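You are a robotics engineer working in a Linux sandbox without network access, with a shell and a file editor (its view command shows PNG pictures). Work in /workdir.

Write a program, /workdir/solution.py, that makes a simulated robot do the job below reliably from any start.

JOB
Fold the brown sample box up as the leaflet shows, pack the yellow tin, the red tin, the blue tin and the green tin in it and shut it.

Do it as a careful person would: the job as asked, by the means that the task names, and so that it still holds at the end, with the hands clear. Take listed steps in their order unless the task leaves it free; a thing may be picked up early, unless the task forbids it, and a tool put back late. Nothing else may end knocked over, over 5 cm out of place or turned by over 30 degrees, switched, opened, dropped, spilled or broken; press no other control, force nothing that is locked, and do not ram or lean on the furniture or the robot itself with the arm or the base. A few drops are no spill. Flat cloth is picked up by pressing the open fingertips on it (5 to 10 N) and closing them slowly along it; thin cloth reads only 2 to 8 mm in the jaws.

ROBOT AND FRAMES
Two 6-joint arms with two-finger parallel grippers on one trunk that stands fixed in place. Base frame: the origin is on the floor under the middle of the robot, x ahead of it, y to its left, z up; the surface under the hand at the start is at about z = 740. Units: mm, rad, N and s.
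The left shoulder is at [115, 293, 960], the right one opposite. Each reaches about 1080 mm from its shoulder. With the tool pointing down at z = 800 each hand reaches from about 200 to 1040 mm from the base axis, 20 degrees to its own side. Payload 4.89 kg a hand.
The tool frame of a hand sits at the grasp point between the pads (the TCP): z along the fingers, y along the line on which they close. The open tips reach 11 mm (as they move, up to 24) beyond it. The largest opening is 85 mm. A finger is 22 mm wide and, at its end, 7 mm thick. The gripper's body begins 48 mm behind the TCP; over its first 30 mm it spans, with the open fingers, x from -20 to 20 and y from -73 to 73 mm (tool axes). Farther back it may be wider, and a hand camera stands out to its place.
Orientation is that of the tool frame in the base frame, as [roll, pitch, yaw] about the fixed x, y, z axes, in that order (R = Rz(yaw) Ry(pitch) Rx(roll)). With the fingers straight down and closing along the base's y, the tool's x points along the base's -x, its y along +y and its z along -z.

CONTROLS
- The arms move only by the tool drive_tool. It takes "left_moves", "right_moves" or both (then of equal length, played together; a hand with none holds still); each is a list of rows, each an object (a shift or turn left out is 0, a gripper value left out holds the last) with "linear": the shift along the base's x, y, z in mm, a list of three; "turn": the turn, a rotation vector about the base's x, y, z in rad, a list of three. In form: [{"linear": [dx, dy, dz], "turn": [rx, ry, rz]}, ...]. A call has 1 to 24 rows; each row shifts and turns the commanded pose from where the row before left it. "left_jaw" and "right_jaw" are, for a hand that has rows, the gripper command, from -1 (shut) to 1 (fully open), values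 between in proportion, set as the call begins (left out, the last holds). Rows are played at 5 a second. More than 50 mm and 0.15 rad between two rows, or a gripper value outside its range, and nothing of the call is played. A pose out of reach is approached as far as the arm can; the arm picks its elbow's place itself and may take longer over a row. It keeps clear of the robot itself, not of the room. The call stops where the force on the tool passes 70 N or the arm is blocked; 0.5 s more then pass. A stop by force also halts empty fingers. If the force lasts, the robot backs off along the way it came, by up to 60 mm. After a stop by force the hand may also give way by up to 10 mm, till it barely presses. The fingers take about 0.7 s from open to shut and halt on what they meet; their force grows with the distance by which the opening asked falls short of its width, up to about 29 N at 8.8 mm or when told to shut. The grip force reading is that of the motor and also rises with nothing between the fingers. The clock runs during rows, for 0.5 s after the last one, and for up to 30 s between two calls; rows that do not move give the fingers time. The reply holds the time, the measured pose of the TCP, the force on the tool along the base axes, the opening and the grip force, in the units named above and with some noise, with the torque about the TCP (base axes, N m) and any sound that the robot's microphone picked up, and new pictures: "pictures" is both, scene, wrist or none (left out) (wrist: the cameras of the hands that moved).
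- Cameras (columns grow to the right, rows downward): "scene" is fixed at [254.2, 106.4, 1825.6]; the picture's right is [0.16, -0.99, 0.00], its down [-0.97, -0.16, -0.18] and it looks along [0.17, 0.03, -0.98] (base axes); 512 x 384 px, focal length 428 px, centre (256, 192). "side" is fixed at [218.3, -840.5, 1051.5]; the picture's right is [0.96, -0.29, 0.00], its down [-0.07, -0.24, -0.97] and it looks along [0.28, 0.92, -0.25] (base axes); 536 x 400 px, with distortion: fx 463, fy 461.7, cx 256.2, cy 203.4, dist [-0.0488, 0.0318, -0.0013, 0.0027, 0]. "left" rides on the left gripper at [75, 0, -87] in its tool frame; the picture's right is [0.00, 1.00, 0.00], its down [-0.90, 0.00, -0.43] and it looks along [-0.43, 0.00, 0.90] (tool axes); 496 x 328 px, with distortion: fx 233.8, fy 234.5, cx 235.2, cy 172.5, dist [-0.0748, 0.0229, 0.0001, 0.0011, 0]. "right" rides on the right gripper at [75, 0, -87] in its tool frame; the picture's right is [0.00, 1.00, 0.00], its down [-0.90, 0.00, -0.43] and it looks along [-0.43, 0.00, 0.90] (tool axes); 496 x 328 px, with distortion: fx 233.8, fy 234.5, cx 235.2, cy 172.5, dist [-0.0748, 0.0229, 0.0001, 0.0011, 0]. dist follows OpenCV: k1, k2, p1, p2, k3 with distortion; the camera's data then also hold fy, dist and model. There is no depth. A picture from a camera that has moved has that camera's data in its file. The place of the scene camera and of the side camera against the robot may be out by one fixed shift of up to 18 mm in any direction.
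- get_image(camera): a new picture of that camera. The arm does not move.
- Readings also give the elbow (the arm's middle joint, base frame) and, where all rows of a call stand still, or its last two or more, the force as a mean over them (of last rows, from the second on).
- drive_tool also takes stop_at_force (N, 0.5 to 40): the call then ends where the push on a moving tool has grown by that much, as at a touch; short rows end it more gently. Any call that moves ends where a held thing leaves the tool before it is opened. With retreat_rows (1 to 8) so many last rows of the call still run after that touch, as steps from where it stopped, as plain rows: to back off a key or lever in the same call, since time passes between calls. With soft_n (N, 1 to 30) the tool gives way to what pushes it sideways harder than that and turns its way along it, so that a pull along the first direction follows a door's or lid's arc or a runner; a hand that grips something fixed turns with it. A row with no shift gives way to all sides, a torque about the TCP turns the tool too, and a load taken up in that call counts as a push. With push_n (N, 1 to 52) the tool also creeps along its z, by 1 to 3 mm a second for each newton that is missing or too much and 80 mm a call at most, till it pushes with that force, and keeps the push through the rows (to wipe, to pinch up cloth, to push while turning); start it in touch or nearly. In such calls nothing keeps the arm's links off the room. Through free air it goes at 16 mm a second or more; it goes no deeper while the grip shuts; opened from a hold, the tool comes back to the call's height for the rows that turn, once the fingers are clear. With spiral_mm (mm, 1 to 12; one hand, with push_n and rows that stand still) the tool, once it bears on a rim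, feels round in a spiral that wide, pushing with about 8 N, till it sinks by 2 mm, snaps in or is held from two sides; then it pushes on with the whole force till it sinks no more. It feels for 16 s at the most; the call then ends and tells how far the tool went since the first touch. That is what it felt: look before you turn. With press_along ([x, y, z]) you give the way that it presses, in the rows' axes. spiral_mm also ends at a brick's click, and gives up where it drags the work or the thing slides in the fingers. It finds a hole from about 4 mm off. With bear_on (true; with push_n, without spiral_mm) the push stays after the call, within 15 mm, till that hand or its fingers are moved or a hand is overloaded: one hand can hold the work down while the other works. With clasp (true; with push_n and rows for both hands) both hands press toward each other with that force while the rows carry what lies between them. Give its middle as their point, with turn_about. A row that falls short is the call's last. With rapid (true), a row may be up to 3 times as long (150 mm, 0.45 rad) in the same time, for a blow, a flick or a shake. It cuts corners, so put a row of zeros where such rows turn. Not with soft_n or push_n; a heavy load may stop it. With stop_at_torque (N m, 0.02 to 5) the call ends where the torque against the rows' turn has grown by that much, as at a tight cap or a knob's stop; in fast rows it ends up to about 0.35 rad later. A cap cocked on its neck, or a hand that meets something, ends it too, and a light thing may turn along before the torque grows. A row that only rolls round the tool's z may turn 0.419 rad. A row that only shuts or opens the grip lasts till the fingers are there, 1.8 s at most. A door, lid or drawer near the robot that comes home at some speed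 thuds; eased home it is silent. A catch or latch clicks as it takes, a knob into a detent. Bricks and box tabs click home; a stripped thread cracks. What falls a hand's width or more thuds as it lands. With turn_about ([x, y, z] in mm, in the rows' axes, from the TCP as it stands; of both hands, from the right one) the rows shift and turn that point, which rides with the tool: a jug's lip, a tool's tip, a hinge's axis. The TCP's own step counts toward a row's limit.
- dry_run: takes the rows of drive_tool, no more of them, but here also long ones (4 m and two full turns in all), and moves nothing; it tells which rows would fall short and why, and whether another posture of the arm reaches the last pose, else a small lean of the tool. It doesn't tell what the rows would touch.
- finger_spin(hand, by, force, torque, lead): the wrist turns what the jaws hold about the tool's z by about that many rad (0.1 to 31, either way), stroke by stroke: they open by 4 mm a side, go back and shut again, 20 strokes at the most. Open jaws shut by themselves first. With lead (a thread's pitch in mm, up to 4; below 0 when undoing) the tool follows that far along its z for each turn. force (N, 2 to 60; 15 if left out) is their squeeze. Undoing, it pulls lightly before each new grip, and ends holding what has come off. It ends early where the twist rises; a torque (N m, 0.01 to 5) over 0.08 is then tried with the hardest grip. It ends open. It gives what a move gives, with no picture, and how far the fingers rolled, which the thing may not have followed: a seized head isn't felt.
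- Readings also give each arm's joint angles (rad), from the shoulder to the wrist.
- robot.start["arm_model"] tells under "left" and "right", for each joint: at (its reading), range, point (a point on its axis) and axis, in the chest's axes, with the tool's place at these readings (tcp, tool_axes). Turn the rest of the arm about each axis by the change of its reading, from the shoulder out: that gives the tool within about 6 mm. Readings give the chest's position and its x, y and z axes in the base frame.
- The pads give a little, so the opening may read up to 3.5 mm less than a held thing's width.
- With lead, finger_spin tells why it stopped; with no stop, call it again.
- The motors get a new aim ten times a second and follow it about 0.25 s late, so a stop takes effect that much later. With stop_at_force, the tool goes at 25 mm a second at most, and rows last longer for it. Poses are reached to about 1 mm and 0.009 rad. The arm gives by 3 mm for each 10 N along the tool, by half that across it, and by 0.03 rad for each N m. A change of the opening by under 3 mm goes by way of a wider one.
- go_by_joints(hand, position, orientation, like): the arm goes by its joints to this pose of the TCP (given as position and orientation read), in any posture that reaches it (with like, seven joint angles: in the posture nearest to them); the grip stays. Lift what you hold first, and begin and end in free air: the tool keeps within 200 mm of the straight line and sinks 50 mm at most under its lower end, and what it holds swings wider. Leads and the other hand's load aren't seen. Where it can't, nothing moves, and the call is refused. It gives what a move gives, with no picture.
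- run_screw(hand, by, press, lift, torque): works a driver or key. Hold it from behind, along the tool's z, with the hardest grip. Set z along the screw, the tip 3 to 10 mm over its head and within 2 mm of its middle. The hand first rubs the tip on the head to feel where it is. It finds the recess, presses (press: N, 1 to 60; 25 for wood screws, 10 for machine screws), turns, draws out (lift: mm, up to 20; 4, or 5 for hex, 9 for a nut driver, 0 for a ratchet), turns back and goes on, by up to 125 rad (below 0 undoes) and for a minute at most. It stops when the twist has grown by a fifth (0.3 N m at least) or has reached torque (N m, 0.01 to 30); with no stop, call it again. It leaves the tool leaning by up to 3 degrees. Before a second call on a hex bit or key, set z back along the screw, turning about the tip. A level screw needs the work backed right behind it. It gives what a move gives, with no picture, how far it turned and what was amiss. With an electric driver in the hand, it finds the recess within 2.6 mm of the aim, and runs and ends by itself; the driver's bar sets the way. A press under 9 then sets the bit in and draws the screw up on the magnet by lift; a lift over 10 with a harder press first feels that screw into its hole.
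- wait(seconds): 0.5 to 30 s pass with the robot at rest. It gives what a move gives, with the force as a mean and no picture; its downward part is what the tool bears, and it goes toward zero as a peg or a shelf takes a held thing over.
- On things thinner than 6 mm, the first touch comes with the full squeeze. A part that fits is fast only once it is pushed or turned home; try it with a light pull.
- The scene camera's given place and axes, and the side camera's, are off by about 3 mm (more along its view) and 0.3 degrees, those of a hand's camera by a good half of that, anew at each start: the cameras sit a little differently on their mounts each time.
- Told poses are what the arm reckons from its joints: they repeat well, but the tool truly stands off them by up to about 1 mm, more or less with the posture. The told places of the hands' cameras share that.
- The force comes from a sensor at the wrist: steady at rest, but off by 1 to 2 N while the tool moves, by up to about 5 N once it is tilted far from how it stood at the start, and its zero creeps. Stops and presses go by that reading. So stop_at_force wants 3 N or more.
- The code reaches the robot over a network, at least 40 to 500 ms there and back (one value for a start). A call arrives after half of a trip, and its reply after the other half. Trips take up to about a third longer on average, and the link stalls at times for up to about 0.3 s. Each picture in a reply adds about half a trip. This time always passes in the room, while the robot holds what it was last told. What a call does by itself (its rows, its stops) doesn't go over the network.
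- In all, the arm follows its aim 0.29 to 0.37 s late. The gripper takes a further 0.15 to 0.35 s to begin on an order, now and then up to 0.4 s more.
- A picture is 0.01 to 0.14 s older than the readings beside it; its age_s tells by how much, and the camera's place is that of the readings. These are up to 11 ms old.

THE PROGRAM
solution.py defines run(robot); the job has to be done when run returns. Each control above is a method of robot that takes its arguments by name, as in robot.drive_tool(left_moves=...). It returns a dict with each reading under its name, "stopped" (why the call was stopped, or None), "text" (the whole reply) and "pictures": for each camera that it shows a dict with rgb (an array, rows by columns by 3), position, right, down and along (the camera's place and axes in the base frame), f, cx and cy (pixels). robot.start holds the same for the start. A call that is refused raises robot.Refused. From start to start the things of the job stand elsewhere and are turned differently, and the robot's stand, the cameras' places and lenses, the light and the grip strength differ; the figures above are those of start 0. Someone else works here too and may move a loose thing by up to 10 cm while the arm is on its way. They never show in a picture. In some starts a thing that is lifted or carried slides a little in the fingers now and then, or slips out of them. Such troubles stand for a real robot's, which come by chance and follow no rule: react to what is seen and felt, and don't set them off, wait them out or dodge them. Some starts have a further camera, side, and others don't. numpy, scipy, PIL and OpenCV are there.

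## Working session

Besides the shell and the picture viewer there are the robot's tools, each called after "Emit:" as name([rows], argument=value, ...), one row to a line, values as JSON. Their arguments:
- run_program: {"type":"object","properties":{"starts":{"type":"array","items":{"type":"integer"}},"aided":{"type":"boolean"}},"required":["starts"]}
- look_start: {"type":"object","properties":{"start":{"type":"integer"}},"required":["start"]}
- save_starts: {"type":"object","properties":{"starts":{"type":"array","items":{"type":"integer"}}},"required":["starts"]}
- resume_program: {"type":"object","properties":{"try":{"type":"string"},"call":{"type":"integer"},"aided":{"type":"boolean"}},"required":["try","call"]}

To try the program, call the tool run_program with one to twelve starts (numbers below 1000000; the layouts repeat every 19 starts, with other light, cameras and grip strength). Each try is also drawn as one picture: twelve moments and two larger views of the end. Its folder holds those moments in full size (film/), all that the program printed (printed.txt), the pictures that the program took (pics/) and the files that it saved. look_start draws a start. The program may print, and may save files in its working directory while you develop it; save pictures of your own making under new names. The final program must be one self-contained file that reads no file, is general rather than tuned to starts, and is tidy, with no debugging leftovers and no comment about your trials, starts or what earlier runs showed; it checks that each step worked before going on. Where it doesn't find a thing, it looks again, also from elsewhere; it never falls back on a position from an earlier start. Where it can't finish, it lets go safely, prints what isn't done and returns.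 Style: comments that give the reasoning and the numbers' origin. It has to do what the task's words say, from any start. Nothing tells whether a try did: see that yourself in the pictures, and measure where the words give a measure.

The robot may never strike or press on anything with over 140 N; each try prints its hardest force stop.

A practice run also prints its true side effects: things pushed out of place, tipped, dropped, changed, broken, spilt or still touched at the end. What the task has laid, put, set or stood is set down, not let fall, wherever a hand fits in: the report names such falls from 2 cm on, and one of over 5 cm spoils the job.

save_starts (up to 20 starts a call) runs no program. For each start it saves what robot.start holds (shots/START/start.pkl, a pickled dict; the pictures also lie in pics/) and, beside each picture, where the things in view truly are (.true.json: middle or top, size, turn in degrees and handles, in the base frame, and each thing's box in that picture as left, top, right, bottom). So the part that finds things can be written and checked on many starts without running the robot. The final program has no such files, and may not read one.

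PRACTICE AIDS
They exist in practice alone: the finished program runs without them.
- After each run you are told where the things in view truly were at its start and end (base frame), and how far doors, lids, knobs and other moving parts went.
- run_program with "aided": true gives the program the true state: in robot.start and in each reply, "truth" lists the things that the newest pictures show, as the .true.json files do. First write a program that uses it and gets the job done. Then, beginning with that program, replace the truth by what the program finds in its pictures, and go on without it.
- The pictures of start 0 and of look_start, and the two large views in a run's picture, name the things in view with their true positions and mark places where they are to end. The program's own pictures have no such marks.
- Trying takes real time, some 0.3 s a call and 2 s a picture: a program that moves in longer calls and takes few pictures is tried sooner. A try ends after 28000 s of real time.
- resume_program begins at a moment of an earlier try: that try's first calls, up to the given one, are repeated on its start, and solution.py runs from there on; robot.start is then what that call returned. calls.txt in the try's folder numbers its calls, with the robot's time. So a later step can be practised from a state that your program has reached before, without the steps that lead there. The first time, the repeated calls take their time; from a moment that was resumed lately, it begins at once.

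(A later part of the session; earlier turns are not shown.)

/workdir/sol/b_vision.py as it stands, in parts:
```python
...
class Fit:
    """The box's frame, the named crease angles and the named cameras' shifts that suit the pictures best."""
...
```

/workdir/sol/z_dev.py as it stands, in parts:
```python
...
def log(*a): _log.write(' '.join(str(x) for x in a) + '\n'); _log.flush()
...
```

```bash
cd /workdir
cat > lg <<'E'
#!/bin/bash
# lg RUN START [from-step to-step]
cd /workdir; f=$(ls -d runs/$(printf %03d $1)_start$2)/log.txt
awk -v a=${3:-0} -v b=${4:-99} '/^==/{k=$2} k>=a&&k<=b' $f | sed 's/  */ /g; s/\[ /[/g; s/ \]/]/g; s/\. /  /g; s/\.\]/]/g; s/  */ /g'
E
./lg 31 0 | grep '^ L\|^==\|^!!\|mounts\|tins\|STOP' | sed 's/| T//' | cut -c1-150
```

```text
== 0 find the blank (call 0, t 0)
 L #18 left (467.2 -102.1 -7.2) gap 15.1 n157 0.99  
 L #18 left (470.5 -101.3 -7.3) gap 11.7 n154 0.94  
 L #18 right (467.0 -100.2 -7.3) gap 15.5 n154 0.93  
 L #18 right (469.5 -100.3 -7.2) gap 13.2 n155 0.99  
 L #19 scene (481.8 -103.6 -7.4) gap 13.9 n119 1.00  err [-14.1 1.8] 0 tilt 0;
== 1 fold the first side up (call 19, t 40)
mounts {'left': array([1.5, -0.3, 1.2]), 'right': array([-1.2, -0.3, 0.6]), 'scene': array([-5 , 12.3, -2.2])} widest [462.3 -146.3]
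 L #23 left (468.6 -100.7 -7.2) gap 0.1 n149 0.85 S-=-0~1  err [-0.7 0.6] 0 tilt 0;
 L #27 left (468.6 -101.1 -7.2) gap 0.5 n133 0.79 S-=-0~1  err [-0.7 1] 0 tilt 0;
 L #42 left (470.2 -100.7 -7.7) gap 3.0 n112 0.75 S-=85~0  err [-0.3 0.7] 1 tilt 0; S- 84
== 2 make room for the front (call 43, t 97)
== 3 fold the second side up (call 44, t 97)
 L #50 right (469.3 -100.5 -7.3) gap 2.0 n128 0.82 S+=0~1  err [0.7 0.6] 0 tilt 0; S- 84
 L #54 right (469.4 -100.6 -7.4) gap 0.3 n120 0.80 S+=-0~1  err [0.5 0.7] 0 tilt 0; S- 84
!! Trying to fold the second side up: the edge slipped off the fingers
 L #71 right (470.0 -100.9 -7.4) gap 0.7 n131 0.85 S+=16~2  err [-0.1 0.9] 0 tilt 0; S+ 17 S- 84
 L #75 right (469.8 -100.9 -7.4) gap 0.3 n124 0.81 S+=17~2  err [0 0.9] 0 tilt 0; S+ 17 S- 84
!! Trying to fold the second side up: the edge slipped off the fingers
 L #91 right (469.9 -101.0 -7.4) gap 0.1 n132 0.85 S+=18~2  err [-0 1] 0 tilt 0; S+ 18 S- 84
 L #95 right (469.9 -101.0 -7.4) gap 0.0 n122 0.84 S+=19~2  err [-0 1] 0 tilt 0; S+ 18 S- 84
 L #111 right (470.2 -100.8 -7.5) gap 0.6 n108 0.74 S+=84~0  err [0.7 0.9] -1 tilt 0; S+ 83 S- 84
== 4 fold the near front ear in (call 112, t 234)
 L #117 left (470.3 -101.9 -7.4) gap 1.2 n112 0.78 fe-=-1~1  err [-0.5 1.9] -1 tilt 0; S+ 83 S- 84
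 L #121 left (470.2 -102.3 -7.5) gap 0.4 n109 0.76 fe-=-1~1  err [0.5 2.3] -1 tilt 0; S+ 83 S- 84
 L #131 left (470.3 -102.1 -7.2) gap 0.9 n102 0.69 BAD fe-=85~18  err [0.5 1.2] 0 tilt 0; S+ 83 S- 84 fe- 86
 L #134 left (470.5 -101.8 -7.1) gap 1.5 n233 0.85 fe-=87~17  err [0.3 1.9] 0 tilt 0; S+ 83 S- 84 fe- 86
== 5 fold the far front ear in (call 135, t 281)
 L #144 left (470.6 -101.6 -7.3) gap 0.6 n116 0.78 fe+=90~17  err [0.1 1.7] 0 tilt 0; S+ 84 S- 84 fe+ 86 fe- 86
== 6 fold the front wall up (call 145, t 303)
 L #162 left (471.0 -101.3 -7.4) gap 0.7 n142 0.99 FW=44~0  err [-0.1 1.3] 0 tilt 0; S+ 83 S- 84 fe- 89 FW 44 WT 9 IW 8
== 7 roll the inner wall over (call 163, t 341)
 L #179 left (471.6 -100.4 -7.2) gap 1.5 n124 0.99  err [-0.7 0.4] 0 tilt 0; S+ 89 S- 89 fe+ 90 FW 90 WT 81 IW 98
== 8 make room for the back (call 180, t 378)
 L #184 left (470.2 -100.0 -7.1) gap 1.7 n154 0.94  err [0.7 0.1] 0 tilt 0; S+ 89 S- 89 fe+ 90 fe- 90 FW 90 WT 81 IW 98
 L #191 left (455.2 -99.5 5.6) gap 2.2 n160 0.94  err [0.7 -0.6] -1 tilt 0; S+ 89 S- 89 fe+ 90 fe- 90 FW 90 WT 81 IW 98
== 9 fold the far back ear in (call 192, t 398)
 L #195 left (456.0 -99.4 5.8) gap 1.2 n154 0.85  err [-0.1 -0.6] -1 tilt 0; S+ 89 S- 89 fe+ 90 fe- 90 FW 90 WT 81 IW 98
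 L #199 right (456.5 -100.7 5.5) gap 2.0 n145 0.90 be+=-1~1  err [-0.4 0.7] 0 tilt 0; S+ 89 S- 89 fe+ 90 fe- 90 FW 90 WT 82 IW 99
 L #208 right (456.3 -100.3 5.6) gap 0.5 n145 0.87 be+=83~17  err [0.7 0.2] 0 tilt 0; S+ 90 S- 89 fe+ 90 fe- 90 FW 90 WT 82 IW 99 be+ 86
== 10 fold the near back ear in (call 211, t 434)
 L #214 left (456.0 -99.4 5.6) gap 1.2 n109 0.92  err [1 0.3] 0 tilt 0; S+ 90 S- 89 fe+ 90 fe- 90 FW 90 WT 81 IW 98 be+ 86
 L #218 right (456.0 -100.3 5.8) gap 1.5 n154 0.97 be-=-1~0  err [1.1 1.2] 0 tilt 0; S+ 90 S- 89 fe+ 90 fe- 90 FW 90 WT 82 IW 99 be+ 86
 L #228 right (455.9 -100.1 5.7) gap 0.6 n165 0.99 be-=88~17  err [0.1 0.1] 0 tilt 0; S+ 90 S- 89 fe+ 90 fe- 90 FW 90 WT 82 IW 99 be+ 86 be- 86
== 11 fold the back wall up (call 231, t 477)
 L #234 right (455.0 -98.8 5.9) gap 2.0 n169 0.95  err [1 -0.3] 0 tilt 0; S+ 90 S- 89 fe+ 90 fe- 90 FW 90 WT 81 IW 98 be+ 86 be- 86
 L #243 right (456.4 -98.4 5.7) gap 1.8 n93 0.99 tipped BW=36~20  err [0.1 0.6] 0 tilt 39; S+ 90 S- 89 be+ 89 be- 89 BW 39
== 12 fold the near wing in (call 244, t 506)
 L #248 left (456.3 -100.3 6.1) gap 2.9 n113 0.79 tipped w-=5~3  err [0.4 2.6] -0 tilt 39; fe- 90 FW 90 WT 82 IW 98 be+ 89 BW 39
 L #252 left (456.6 -100.2 5.9) gap 0.8 n107 0.76 tipped w-=3~2  err [0.1 2.5] 0 tilt 39; FW 90 WT 82 IW 98 be+ 89 be- 89 BW 39
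 L #269 left (456.5 -101.3 6.1) gap 1.7 n107 0.80 tipped w-=97~1  err [1.2 3.5] -0 tilt 39; FW 90 WT 82 IW 98 be+ 89 be- 89 BW 39 w- 98
== 13 fold the far wing in (call 270, t 558)
 L #277 right (458.3 -98.4 5.5) gap 5.1 n88 0.98 tipped w+=-0~1  err [-1.8 0.9] 1 tilt 39; S+ 90 S- 89 WT 82 be+ 89 be- 89 BW 39 w- 98
 L #281 right (458.2 -98.4 5.5) gap 0.1 n89 0.98 tipped w+=-1~1  err [-0.8 0.7] 1 tilt 39; S+ 90 S- 89 WT 82 be+ 89 be- 89 BW 39 w- 98
 L #298 right (457.4 -98.9 5.6) gap 1.4 n91 0.99 tipped w+=99~1  err [-0 0.2] 0 tilt 39; S+ 90 S- 89 WT 82 be+ 89 be- 89 BW 39 w+ 98 w- 98
== 14 fold the flap in (call 299, t 624)
 L #315 right (457.7 -100.1 5.7) gap 1.5 n80 1.00 tipped Fl=59~1  err [-0.1 1.4] 0 tilt 39; S+ 90 S- 89 WT 82 be+ 89 be- 89 BW 39 w+ 98 w- 98 Fl 58
== 15 set the tray down (call 316, t 652)
 L #322 left (457.0 -99.9 5.9) gap 1.2 n126 0.95 tipped BW=38~0  err [0.5 1.2] 0 tilt 39; S+ 90 S- 89 fe+ 90 fe- 90 FW 90 WT 82 IW 98 be+ 89 be- 89 Fl
 L #328 left (457.1 -98.6 6.4) gap 2.4 n113 0.96 BW=93~20  err [0 0.6] -0 tilt 0; S+ 90 S- 89 fe+ 90 fe- 90 FW 90 WT 82 IW 97 Lid -1 w- 98 Fl 58
== 16 pack the yellow tin (call 329, t 682)
 tins #330 scene yellow [-75 365.2] err [1 6 14]
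 tins #332 left yellow [-72.9 371] err [-0.5 0 14] red [-4.5 361.8] err [0.5 3.5 14] blue [37.6 333] err [20.5 -2.5 14]
 L #342 left (457.3 -99.2 6.5) gap 1.0 n89 0.58 BAD  err [-0.2 1.2] -1 tilt 0; S+ 90 S- 89 FW 90 WT 82 IW 97 be- 89 Lid -1 w+ 98 w- 98 Fl 58
 L #345 left (457.3 -99.1 6.5) gap 0.8 n167 0.61 BAD  err [-0.1 1.1] -0 tilt 0; WT 82 be+ 89 be- 89 BW 37 Lid -1 w+ 98 w- 98 Fl 58
!! Trying to pack the yellow tin: the box is not seen where it was
 tins #353 scene red [-2.2 361.3] err [-2.5 3.5 14] blue [57 324.4] err [-0.5 3.5 14] green [127.3 318.1] err [-1 3 14]
 tins #355 left red [-3.6 362.9] err [-1 2 14] blue [57.2 325.9] err [-0.5 2 14] green [127.4 319.6] err [-1 1.5 14]
 tins #357 left red [-3.6 362.9] err [-1 2 14] blue [57.2 325.9] err [-0.5 2 14] green [127.4 319.6] err [-1 1.5 14]
 tins #359 left blue [57 324.4] err [-0.5 3.5 14] green [127.1 316.6] err [-1 4.5 14]
 tins #361 left red [-3.4 364.4] err [-1 0.5 14] blue [57.4 327.4] err [-0.5 0.5 14] green [127.6 321] err [-1 0 14]
!! Trying to pack the yellow tin: the yellow tin is not to be seen
 tins #365 scene
 tins #367 left red [-3.4 364.4] err [-1 0.5 14] blue [57.4 327.4] err [-0.5 0.5 14] green [127.6 321] err [-1 0 14]
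 tins #369 left red [-3.6 362.9] err [-1 2 14] blue [57.2 325.9] err [-0.5 2 14] green [127.4 319.6] err [-1 1.5 14]
 tins #371 left blue [57 324.4] err [-0.5 3.5 14] green [127.3 318.1] err [-1 3 14]
 tins #373 left red [-3.4 364.4] err [-1 0.5 14] blue [57.4 327.4] err [-0.5 0.5 14] green [127.6 321] err [-1 0 14]
!! Trying to pack the yellow tin: the yellow tin is not to be seen
!! Not done: pack the yellow tin
```

```bash
cd /workdir; for s in 0 1 2 15 17; do echo "S$s"; ./lg 31 $s | grep 'pry\|^!!.*slip' | sed 's/ t[0-9]* pry:/ /; s/ w[0-9.]* o.*//; s/\/[a-z_]* |//' | awk '{printf "%s; ",$0} /^!!/{print ""}' | sed 's/#[0-9]* //g' | cut -c1-1500 | head -3; echo; done
```

```text
S0
566l [-154 -25.3 4.6] F[0 -1 0]; 568l [-153.9 -25.3 0.7] F[0 0 1]; 573l [-154 -25.4 0.8] F[0 0 1]; 576l [-144.7 -25.6 0.9] F[-9 2 2]; 584l [-140.3 -24.8 19.8] F[-10 1 0]; 588l [-121.5 -25 42.1] F[-8 2 7]; 592l [-151.1 -25.3 3.3] F[0 0 1]; 566r [154.2 24.8 4] F[1 0 -1]; 568r [153.9 25.2 0.4] F[0 0 1]; 573r [154.1 25.5 0.9] F[0 -1 0]; 576r [145.7 24.7 1.6] F[8 -1 0]; 584r [141.1 25 21.5] F[8 -1 -1]; 588r [120.1 24.4 40.8] F[0 0 0]; 592r [152.2 24.7 3.2] F[0 0 0]; !! Trying to fold the second side up: the edge slipped off the fingers; 
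566r [153.7 24.8 4.2] F[0 0 0]; 568r [153.5 25.2 0.5] F[0 0 0]; 573r [153.9 24.4 1.1] F[0 0 0]; 576r [144 24.9 1.4] F[3 0 1]; 581r [143.7 24.9 2.5] F[9 -1 2]; 584r [135.9 24.9 20.3] F[2 1 -1]; 592r [149.7 25.2 3.1] F[0 0 0]; !! Trying to fold the second side up: the edge slipped off the fingers; 
566r [153.4 24.9 4.3] F[0 0 0]; 568r [153 25.5 0.6] F[0 1 0]; 573r [153.1 25.5 0.7] F[0 1 0]; 576r [143.9 25 0.8] F[3 1 2]; 581r [143.2 25 2.7] F[8 -1 2]; 584r [136.4 24.3 20.1] F[3 0 -2]; 588r [119.8 24.7 38.3] F[4 -1 -1]; 592r [149.9 24.3 3] F[0 0 1]; 566l [-0.5 189 4.3] F[-1 0 0]; 568l [0.1 188.5 1.2] F[0 0 1]; 573l [0.2 188.5 1.3] F[0 0 0]; 576l [-0.1 181.9 1.1] F[0 11 0]; 584l [0.1 178.4 22.3] F[-1 13 2]; 588l [-0 166.6 37.8] F[-1 11 5]; 592l [-0 188 4.2] F[-1 -1 0]; 566l [-139.8 -183.4 3.5] F[-1 1 0]; 568l [-140.2 -183.2 1.1] F[1 -1 -1]; 573l [-140.1 -183.2 1.2] F[1 -1 0]; 576l [-132.3 -183.2 1] F[-8 0 0]; 581l [-132.4 -183.2 1] F[-8 0 1]; 581l [-132.2 -183.2 1] F[-10 0 2]; 584l [-129.6 -183.2 15.8] F[-13 0 0]; 588l [-113.8 -183.2 35.5] F[-9 2 8]; 592l [-138.5 -183.2 4.1] F[1 -1 0]; 566r [140 -183.3 3.7] F[2 0 -1]; 568r [139.9 -183.7 0.4] F[-1 1 2]; 573r [139.6 -183.3 0.8] F[-1 0 0]; 576r [133.5 -183 2] F[11 1 0]; 584r [129.4 -183 18.2] F[10 1 0]; 588r [114.3 -182.8 35.2] F[6 0 5]; 592r [139.4 -182.5 3] F[0 0 0]; 566r [-0.5 -304.6 4.5] F[-1 0 0]; 568r [0.4 -304.2 0.2] F[0 0 2]; 573r [-0 -303.9 0.5] F[0 0 0]; 576r [0.3 -295.5 0.8] F[0 -7 -1]; 581r [0.3 -295.5 0.8] F[0 -10 1]; 584r [0 -291.8 17.2] F[1 -10 0]; 588r [0.3 -276.9 34.8] F[-3 -9 7]; 592r [-0.3 -301.9 3.2] F[0 0 1]; 

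S1
566l [-153.2 -24.4 3.8] F[0 0 0]; 568l [-153.8 -24.4 0.4] F[0 0 0]; 573l [-153.2 -24.1 0.6] F[0 0 0]; 576l [-143.7 -24.9 0.5] F[-5 1 1]; 581l [-143.4 -25 0.5] F[-10 2 3]; 584l [-138.9 -25.1 18.9] F[-10 1 0]; 588l [-120.5 -25.2 41.3] F[-10 2 9]; 592l [-149 -25.7 4] F[0 0 0]; 566r [153.3 25.1 3.8] F[-2 1 -2]; 568r [152.8 26 0.2] F[0 0 0]; 573r [153.2 25.3 0.7] F[1 -1 0]; 576r [146.3 24.4 1.4] F[11 0 -1]; 584r [141.3 24.1 22.3] F[9 -1 -1]; 588r [122.6 24.3 42.4] F[6 -2 3]; 592r [152.6 24.3 2.9] F[0 -1 0]; 566l [0 188.7 3.9] F[2 1 3]; 568l [-0.1 189.1 0.3] F[0 0 0]; 573l [0.2 189 0.8] F[0 0 0]; 576l [0.5 181.2 0.5] F[-1 9 1]; 584l [0.7 177.5 21.8] F[0 12 1]; 588l [0.7 165.6 37] F[-1 10 5]; 592l [0.5 187.5 3.9] F[0 0 0]; 

S2
566r [-153.8 -25 3.1] F[0 0 0]; 568r [-153.6 -24.2 0.4] F[0 0 1]; 573r [-153.7 -24.7 0.8] F[0 0 0]; 576r [-145.7 -25.4 1] F[-7 1 0]; 581r [-145.6 -25.4 1.1] F[-10 2 0]; 584r [-140.9 -25.6 22.3] F[-11 2 1]; 588r [-122.7 -25.8 42.4] F[-8 1 4]; 592r [-152.1 -25.5 3.1] F[0 0 0]; 

S15
566r [153.9 25 4.1] F[-1 0 1]; 568r [153.6 24.2 -0.1] F[1 0 0]; 573r [153.4 24.6 1] F[0 0 -1]; 576r [144.9 25.2 0.5] F[8 0 -1]; 581r [144.8 25.1 0.6] F[11 -1 -1]; 584r [140.3 25.2 21.5] F[8 1 -2]; 588r [122.4 25.1 42] F[8 1 3]; 592r [151.2 25.7 2.8] F[0 0 -1]; 566l [-153.4 -24.6 3.4] F[1 2 2]; 568l [-153.6 -24.2 0.3] F[1 0 0]; 573l [-153.1 -24.6 1.4] F[0 -1 0]; 576l [-146.3 -25.3 0.6] F[-9 0 1]; 584l [-141.3 -25.3 20.9] F[-9 0 -1]; 588l [-121.7 -25.7 42.7] F[-7 1 5]; 592l [-152 -25.6 3.5] F[0 0 0]; 566l [0.1 189.4 4.4] F[0 0 0]; 568l [-0.6 188.9 0.4] F[0 -1 0]; 573l [0.3 189.3 1.4] F[0 0 -1]; 576l [0 180.1 0.1] F[1 6 0]; 581l [0 179.9 0.2] F[0 9 2]; 584l [0.2 176.2 21.1] F[0 12 2]; 588l [0.2 165.2 36] F[-1 12 6]; 592l [0.2 186.1 3] F[0 -1 0]; 

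S17
566r [153.4 25.3 4.3] F[0 1 0]; 568r [153.4 24.7 0.7] F[0 0 0]; 573r [153.5 24.7 1] F[0 0 0]; 576r [145.9 25.6 1.2] F[7 0 0]; 581r [146 25.3 2.2] F[10 2 -1]; 584r [140.9 25.5 22.4] F[10 1 0]; 588r [122.3 25.4 42.8] F[7 -1 5]; 592r [151.1 25.5 2.9] F[0 0 0]; 
```

```bash
cd /workdir; ./lg 31 0 7 7 | cut -c1-150;  ./lg 31 1 7 7 | head -22| cut -c1-170; ./lg 31 15 7 7 | head -24 | cut -c1-170
```

```text
== 7 roll the inner wall over (call 163, t 341)
#164 t346 travel:518/roll_inner_wall |l [0.6 170.7 120.3] F[1 -1 -1] w60.2 o[-1 -1 30] 
#165 t347 roll_inner_wall:925/_run_code |l [-0.1 174.5 76.1] F[2 0 -1] w60.2 o[-2 -2 31] 
#166 t352 roll_inner_wall:926/_run_code |l [-0 60.5 54.7] F[3 3 1] w60.5 o[-1 -1 30] 
#167 t354 roll_inner_wall:927/_run_code |l [0.1 59.4 49.5] F[2 -1 5] w47.4 o[-1 -1 30] 
#168 t356 roll_inner_wall:928/_run_code |l [0.6 55.1 43.3] F[0 2 12] w35.5 o[0 -1 30] 
#169 t358 roll_inner_wall:929/_run_code |l [0.3 53.6 24] F[1 2 5] w35.2 o[0 -2 30] 
#170 t360 roll_inner_wall:930/_run_code |l [0.5 58.3 17.5] F[-1 2 6] w25.9 o[-1 -2 30] 
#171 t363 roll_inner_wall:937/_run_code |l [0.2 67 18.1] F[0 3 2] w9.3 o[-1 -1 30] 
#172 t366 open:487/roll_inner_wall |l [-0.2 67 19.1] F[0 0 0] w30.4 o[-1 -1 30] 
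#173 t367 roll_inner_wall:943/_run_code |l [-0.6 65.5 64.4] F[0 0 0] w30.4 o[-1 -2 28] 
#174 t371 roll_inner_wall:944/_run_code |l [-0.4 66 61.8] F[0 0 0] w10.2 o[0 -2 28] 
#175 t373 touch:524/roll_inner_wall |l [-0.6 65.5 52.9] F[0 0 0] w10.2 o[0 -2 28] touch heard: click, click
#176 t375 roll_inner_wall:946/_run_code |l [-0 64.6 52.5] F[-3 1 16] w10.2 o[0 -1 27] 
#177 t376 roll_inner_wall:947/_run_code |l [-0.1 65.5 76.2] F[-1 -1 0] w10.2 o[0 -1 26] 
#178 t378 travel:518/view |l [-0.6 85.5 129.8] F[-1 0 -1] w10.2 o[-1 2 30] 
 L #179 left (471.6 -100.4 -7.2) gap 1.5 n124 0.99 | T err [-0.7 0.4] 0 tilt 0; S+ 89 S- 89 fe+ 90 FW 90 WT 81 IW 98
 T #180 err [-0.7 0.4] 0 tilt 0; S+ 89 S- 89 fe+ 90 FW 90 WT 81 IW 98
== 7 roll the inner wall over (call 143, t 327)
#144 t332 travel:518/roll_inner_wall |l [0.1 170.1 120.5] F[-2 0 -2] w60.1 o[0 0 27] 
#145 t334 roll_inner_wall:925/_run_code |l [-0.1 175.5 76.2] F[-3 -1 -4] w60.1 o[-1 -1 27] 
#146 t339 roll_inner_wall:926/_run_code |l [-0.4 60.7 55.3] F[-2 2 -2] w60.5 o[0 0 27] 
#147 t342 roll_inner_wall:927/_run_code |l [-0.6 59.4 49] F[-1 0 2] w46.8 o[0 0 27] 
#148 t344 roll_inner_wall:928/_run_code |l [-0.3 54.7 44.1] F[-1 3 9] w35.6 o[-1 -1 30] 
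#149 t346 roll_inner_wall:929/_run_code |l [-0.5 54.5 32.4] F[-3 10 21] w37.5 o[0 -2 29] 
#150 t349 roll_inner_wall:930/_run_code |l [-1.1 59 15.5] F[1 4 2] w23.9 o[0 -2 26] 
#151 t352 roll_inner_wall:937/_run_code |l [-0.8 66.1 15.7] F[-3 -1 -6] w9.3 o[-1 -1 29] 
#152 t355 open:487/roll_inner_wall |l [-1 66.2 16.8] F[1 -2 1] w30.1 o[0 -1 27] 
#153 t357 roll_inner_wall:943/_run_code |l [-1 65.6 63] F[0 0 -1] w30.1 o[0 -1 27] 
#154 t360 roll_inner_wall:944/_run_code |l [-0.5 64.9 62.7] F[0 0 2] w9.9 o[-9 3 27] left-tool 
#155 t362 roll_inner_wall:944/_run_code |l [0.2 66.1 61.5] F[-1 0 0] w9.9 o[-8 3 26] 
#156 t364 touch:524/roll_inner_wall |l [0.4 65.8 53.8] F[1 -1 1] w9.9 o[-7 3 26] touch 
#157 t366 roll_inner_wall:946/_run_code |l [0.1 66.1 49.3] F[0 0 5] w9.9 o[-8 2 29] 
#158 t367 roll_inner_wall:947/_run_code |l [0.1 66.5 76.3] F[1 0 0] w9.9 o[-7 2 29] 
#159 t369 travel:518/view |l [-0.3 85 130.3] F[1 1 0] w9.9 o[-8 2 29] 
 L #160 left (499.6 -226.8 -2.0) gap 63.2 n110 0.76 | T err [5.5 -30] 0 tilt 0; S+ 84 S- 83 fe+ 91 fe- 92 WT 30 IW 68
!! Trying to roll the inner wall over: the tabs have not clicked into their slots
#161 t371 let_go:763/_run_code |l [-14.1 52.2 130.2] F[0 1 0] w9.9 o[-7 0 29] 
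#162 t373 lift_off:538/let_go |r [12.3 -68.7 15.6] F[0 0 0] w23.9 left-tool 
#163 t374 lift_off:538/let_go |r [12.7 -68.9 34.1] F[0 0 -1] w25.1 
== 7 roll the inner wall over (call 136, t 281)
#137 t286 travel:518/roll_inner_wall |l [-0.4 169.9 119.2] F[-1 -2 0] w59.9 o[-1 -1 33] 
#138 t287 roll_inner_wall:925/_run_code |l [0.5 175 76.6] F[-1 -4 -1] w59.9 o[-2 -2 34] 
#139 t292 roll_inner_wall:926/_run_code |l [-0.4 60.4 55.1] F[0 -1 1] w60.5 o[-1 -2 33] 
#140 t294 roll_inner_wall:927/_run_code |l [0.2 59 49.1] F[-1 -3 5] w46.8 o[-1 -2 33] 
#141 t296 roll_inner_wall:928/_run_code |l [0.2 53.9 43.5] F[-2 0 10] w35.3 o[-1 -1 33] 
#142 t299 roll_inner_wall:929/_run_code |l [0.9 53.5 26.8] F[0 6 10] w36.0 o[-2 -2 34] 
#143 t300 roll_inner_wall:930/_run_code |l [0.3 58.4 18.3] F[2 1 -1] w23.2 o[-2 -1 33] left-tool 
#144 t302 roll_inner_wall:930/_run_code |l [0.5 58 17.8] F[1 1 5] w23.6 o[-2 -1 33] 
#145 t304 roll_inner_wall:937/_run_code |l [0.3 64.9 16] F[2 -4 -5] w9.2 o[1 0 30] 
#146 t307 open:487/roll_inner_wall |l [0.1 64.9 17.3] F[1 -2 2] w30.1 o[-1 0 33] 
#147 t308 roll_inner_wall:943/_run_code |l [0.6 65.1 65] F[0 -1 -1] w30.1 o[-1 -1 33] 
#148 t311 roll_inner_wall:944/_run_code |l [0.6 65.5 63.4] F[1 -1 0] w7.9 o[-11 1 30] left-tool 
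#149 t312 roll_inner_wall:944/_run_code |l [-0.2 65.6 62.4] F[0 -1 0] w10.1 o[-11 2 32] 
#150 t315 touch:524/roll_inner_wall |l [-0.6 65.7 53.3] F[0 0 0] w10.1 o[-10 2 32] touch 
#151 t317 roll_inner_wall:946/_run_code |l [-0.2 65.8 46.2] F[1 0 1] w10.1 o[-9 2 33] 
#152 t318 roll_inner_wall:947/_run_code |l [-0.3 65.8 75.4] F[0 0 -1] w10.1 o[-9 2 32] 
#153 t320 travel:518/view |l [0.7 84.7 130.1] F[0 0 -1] w10.1 o[-8 2 33] 
 L #154 left (422.4 -52.9 -11.5) gap 59.6 n100 0.71 | T err [-4.6 -29.6] -0 tilt 0; S+ 83 S- 84 fe+ 91 fe- 91 WT 34 IW 64 be- -5
!! Trying to roll the inner wall over: the tabs have not clicked into their slots
#155 t321 let_go:763/_run_code |l [-22.3 54.6 130.1] F[0 1 -1] w10.1 o[-9 0 32] 
#156 t322 lift_off:538/let_go |r [1 -68.6 14.5] F[0 0 0] w24.5 left-tool 
#157 t324 lift_off:538/let_go |r [2 -68.2 33.6] F[0 -1 0] w24.5 
#158 t325 let_go:763/_run_code |r [2 -68.4 81.3] F[0 0 -1] w24.5 
```

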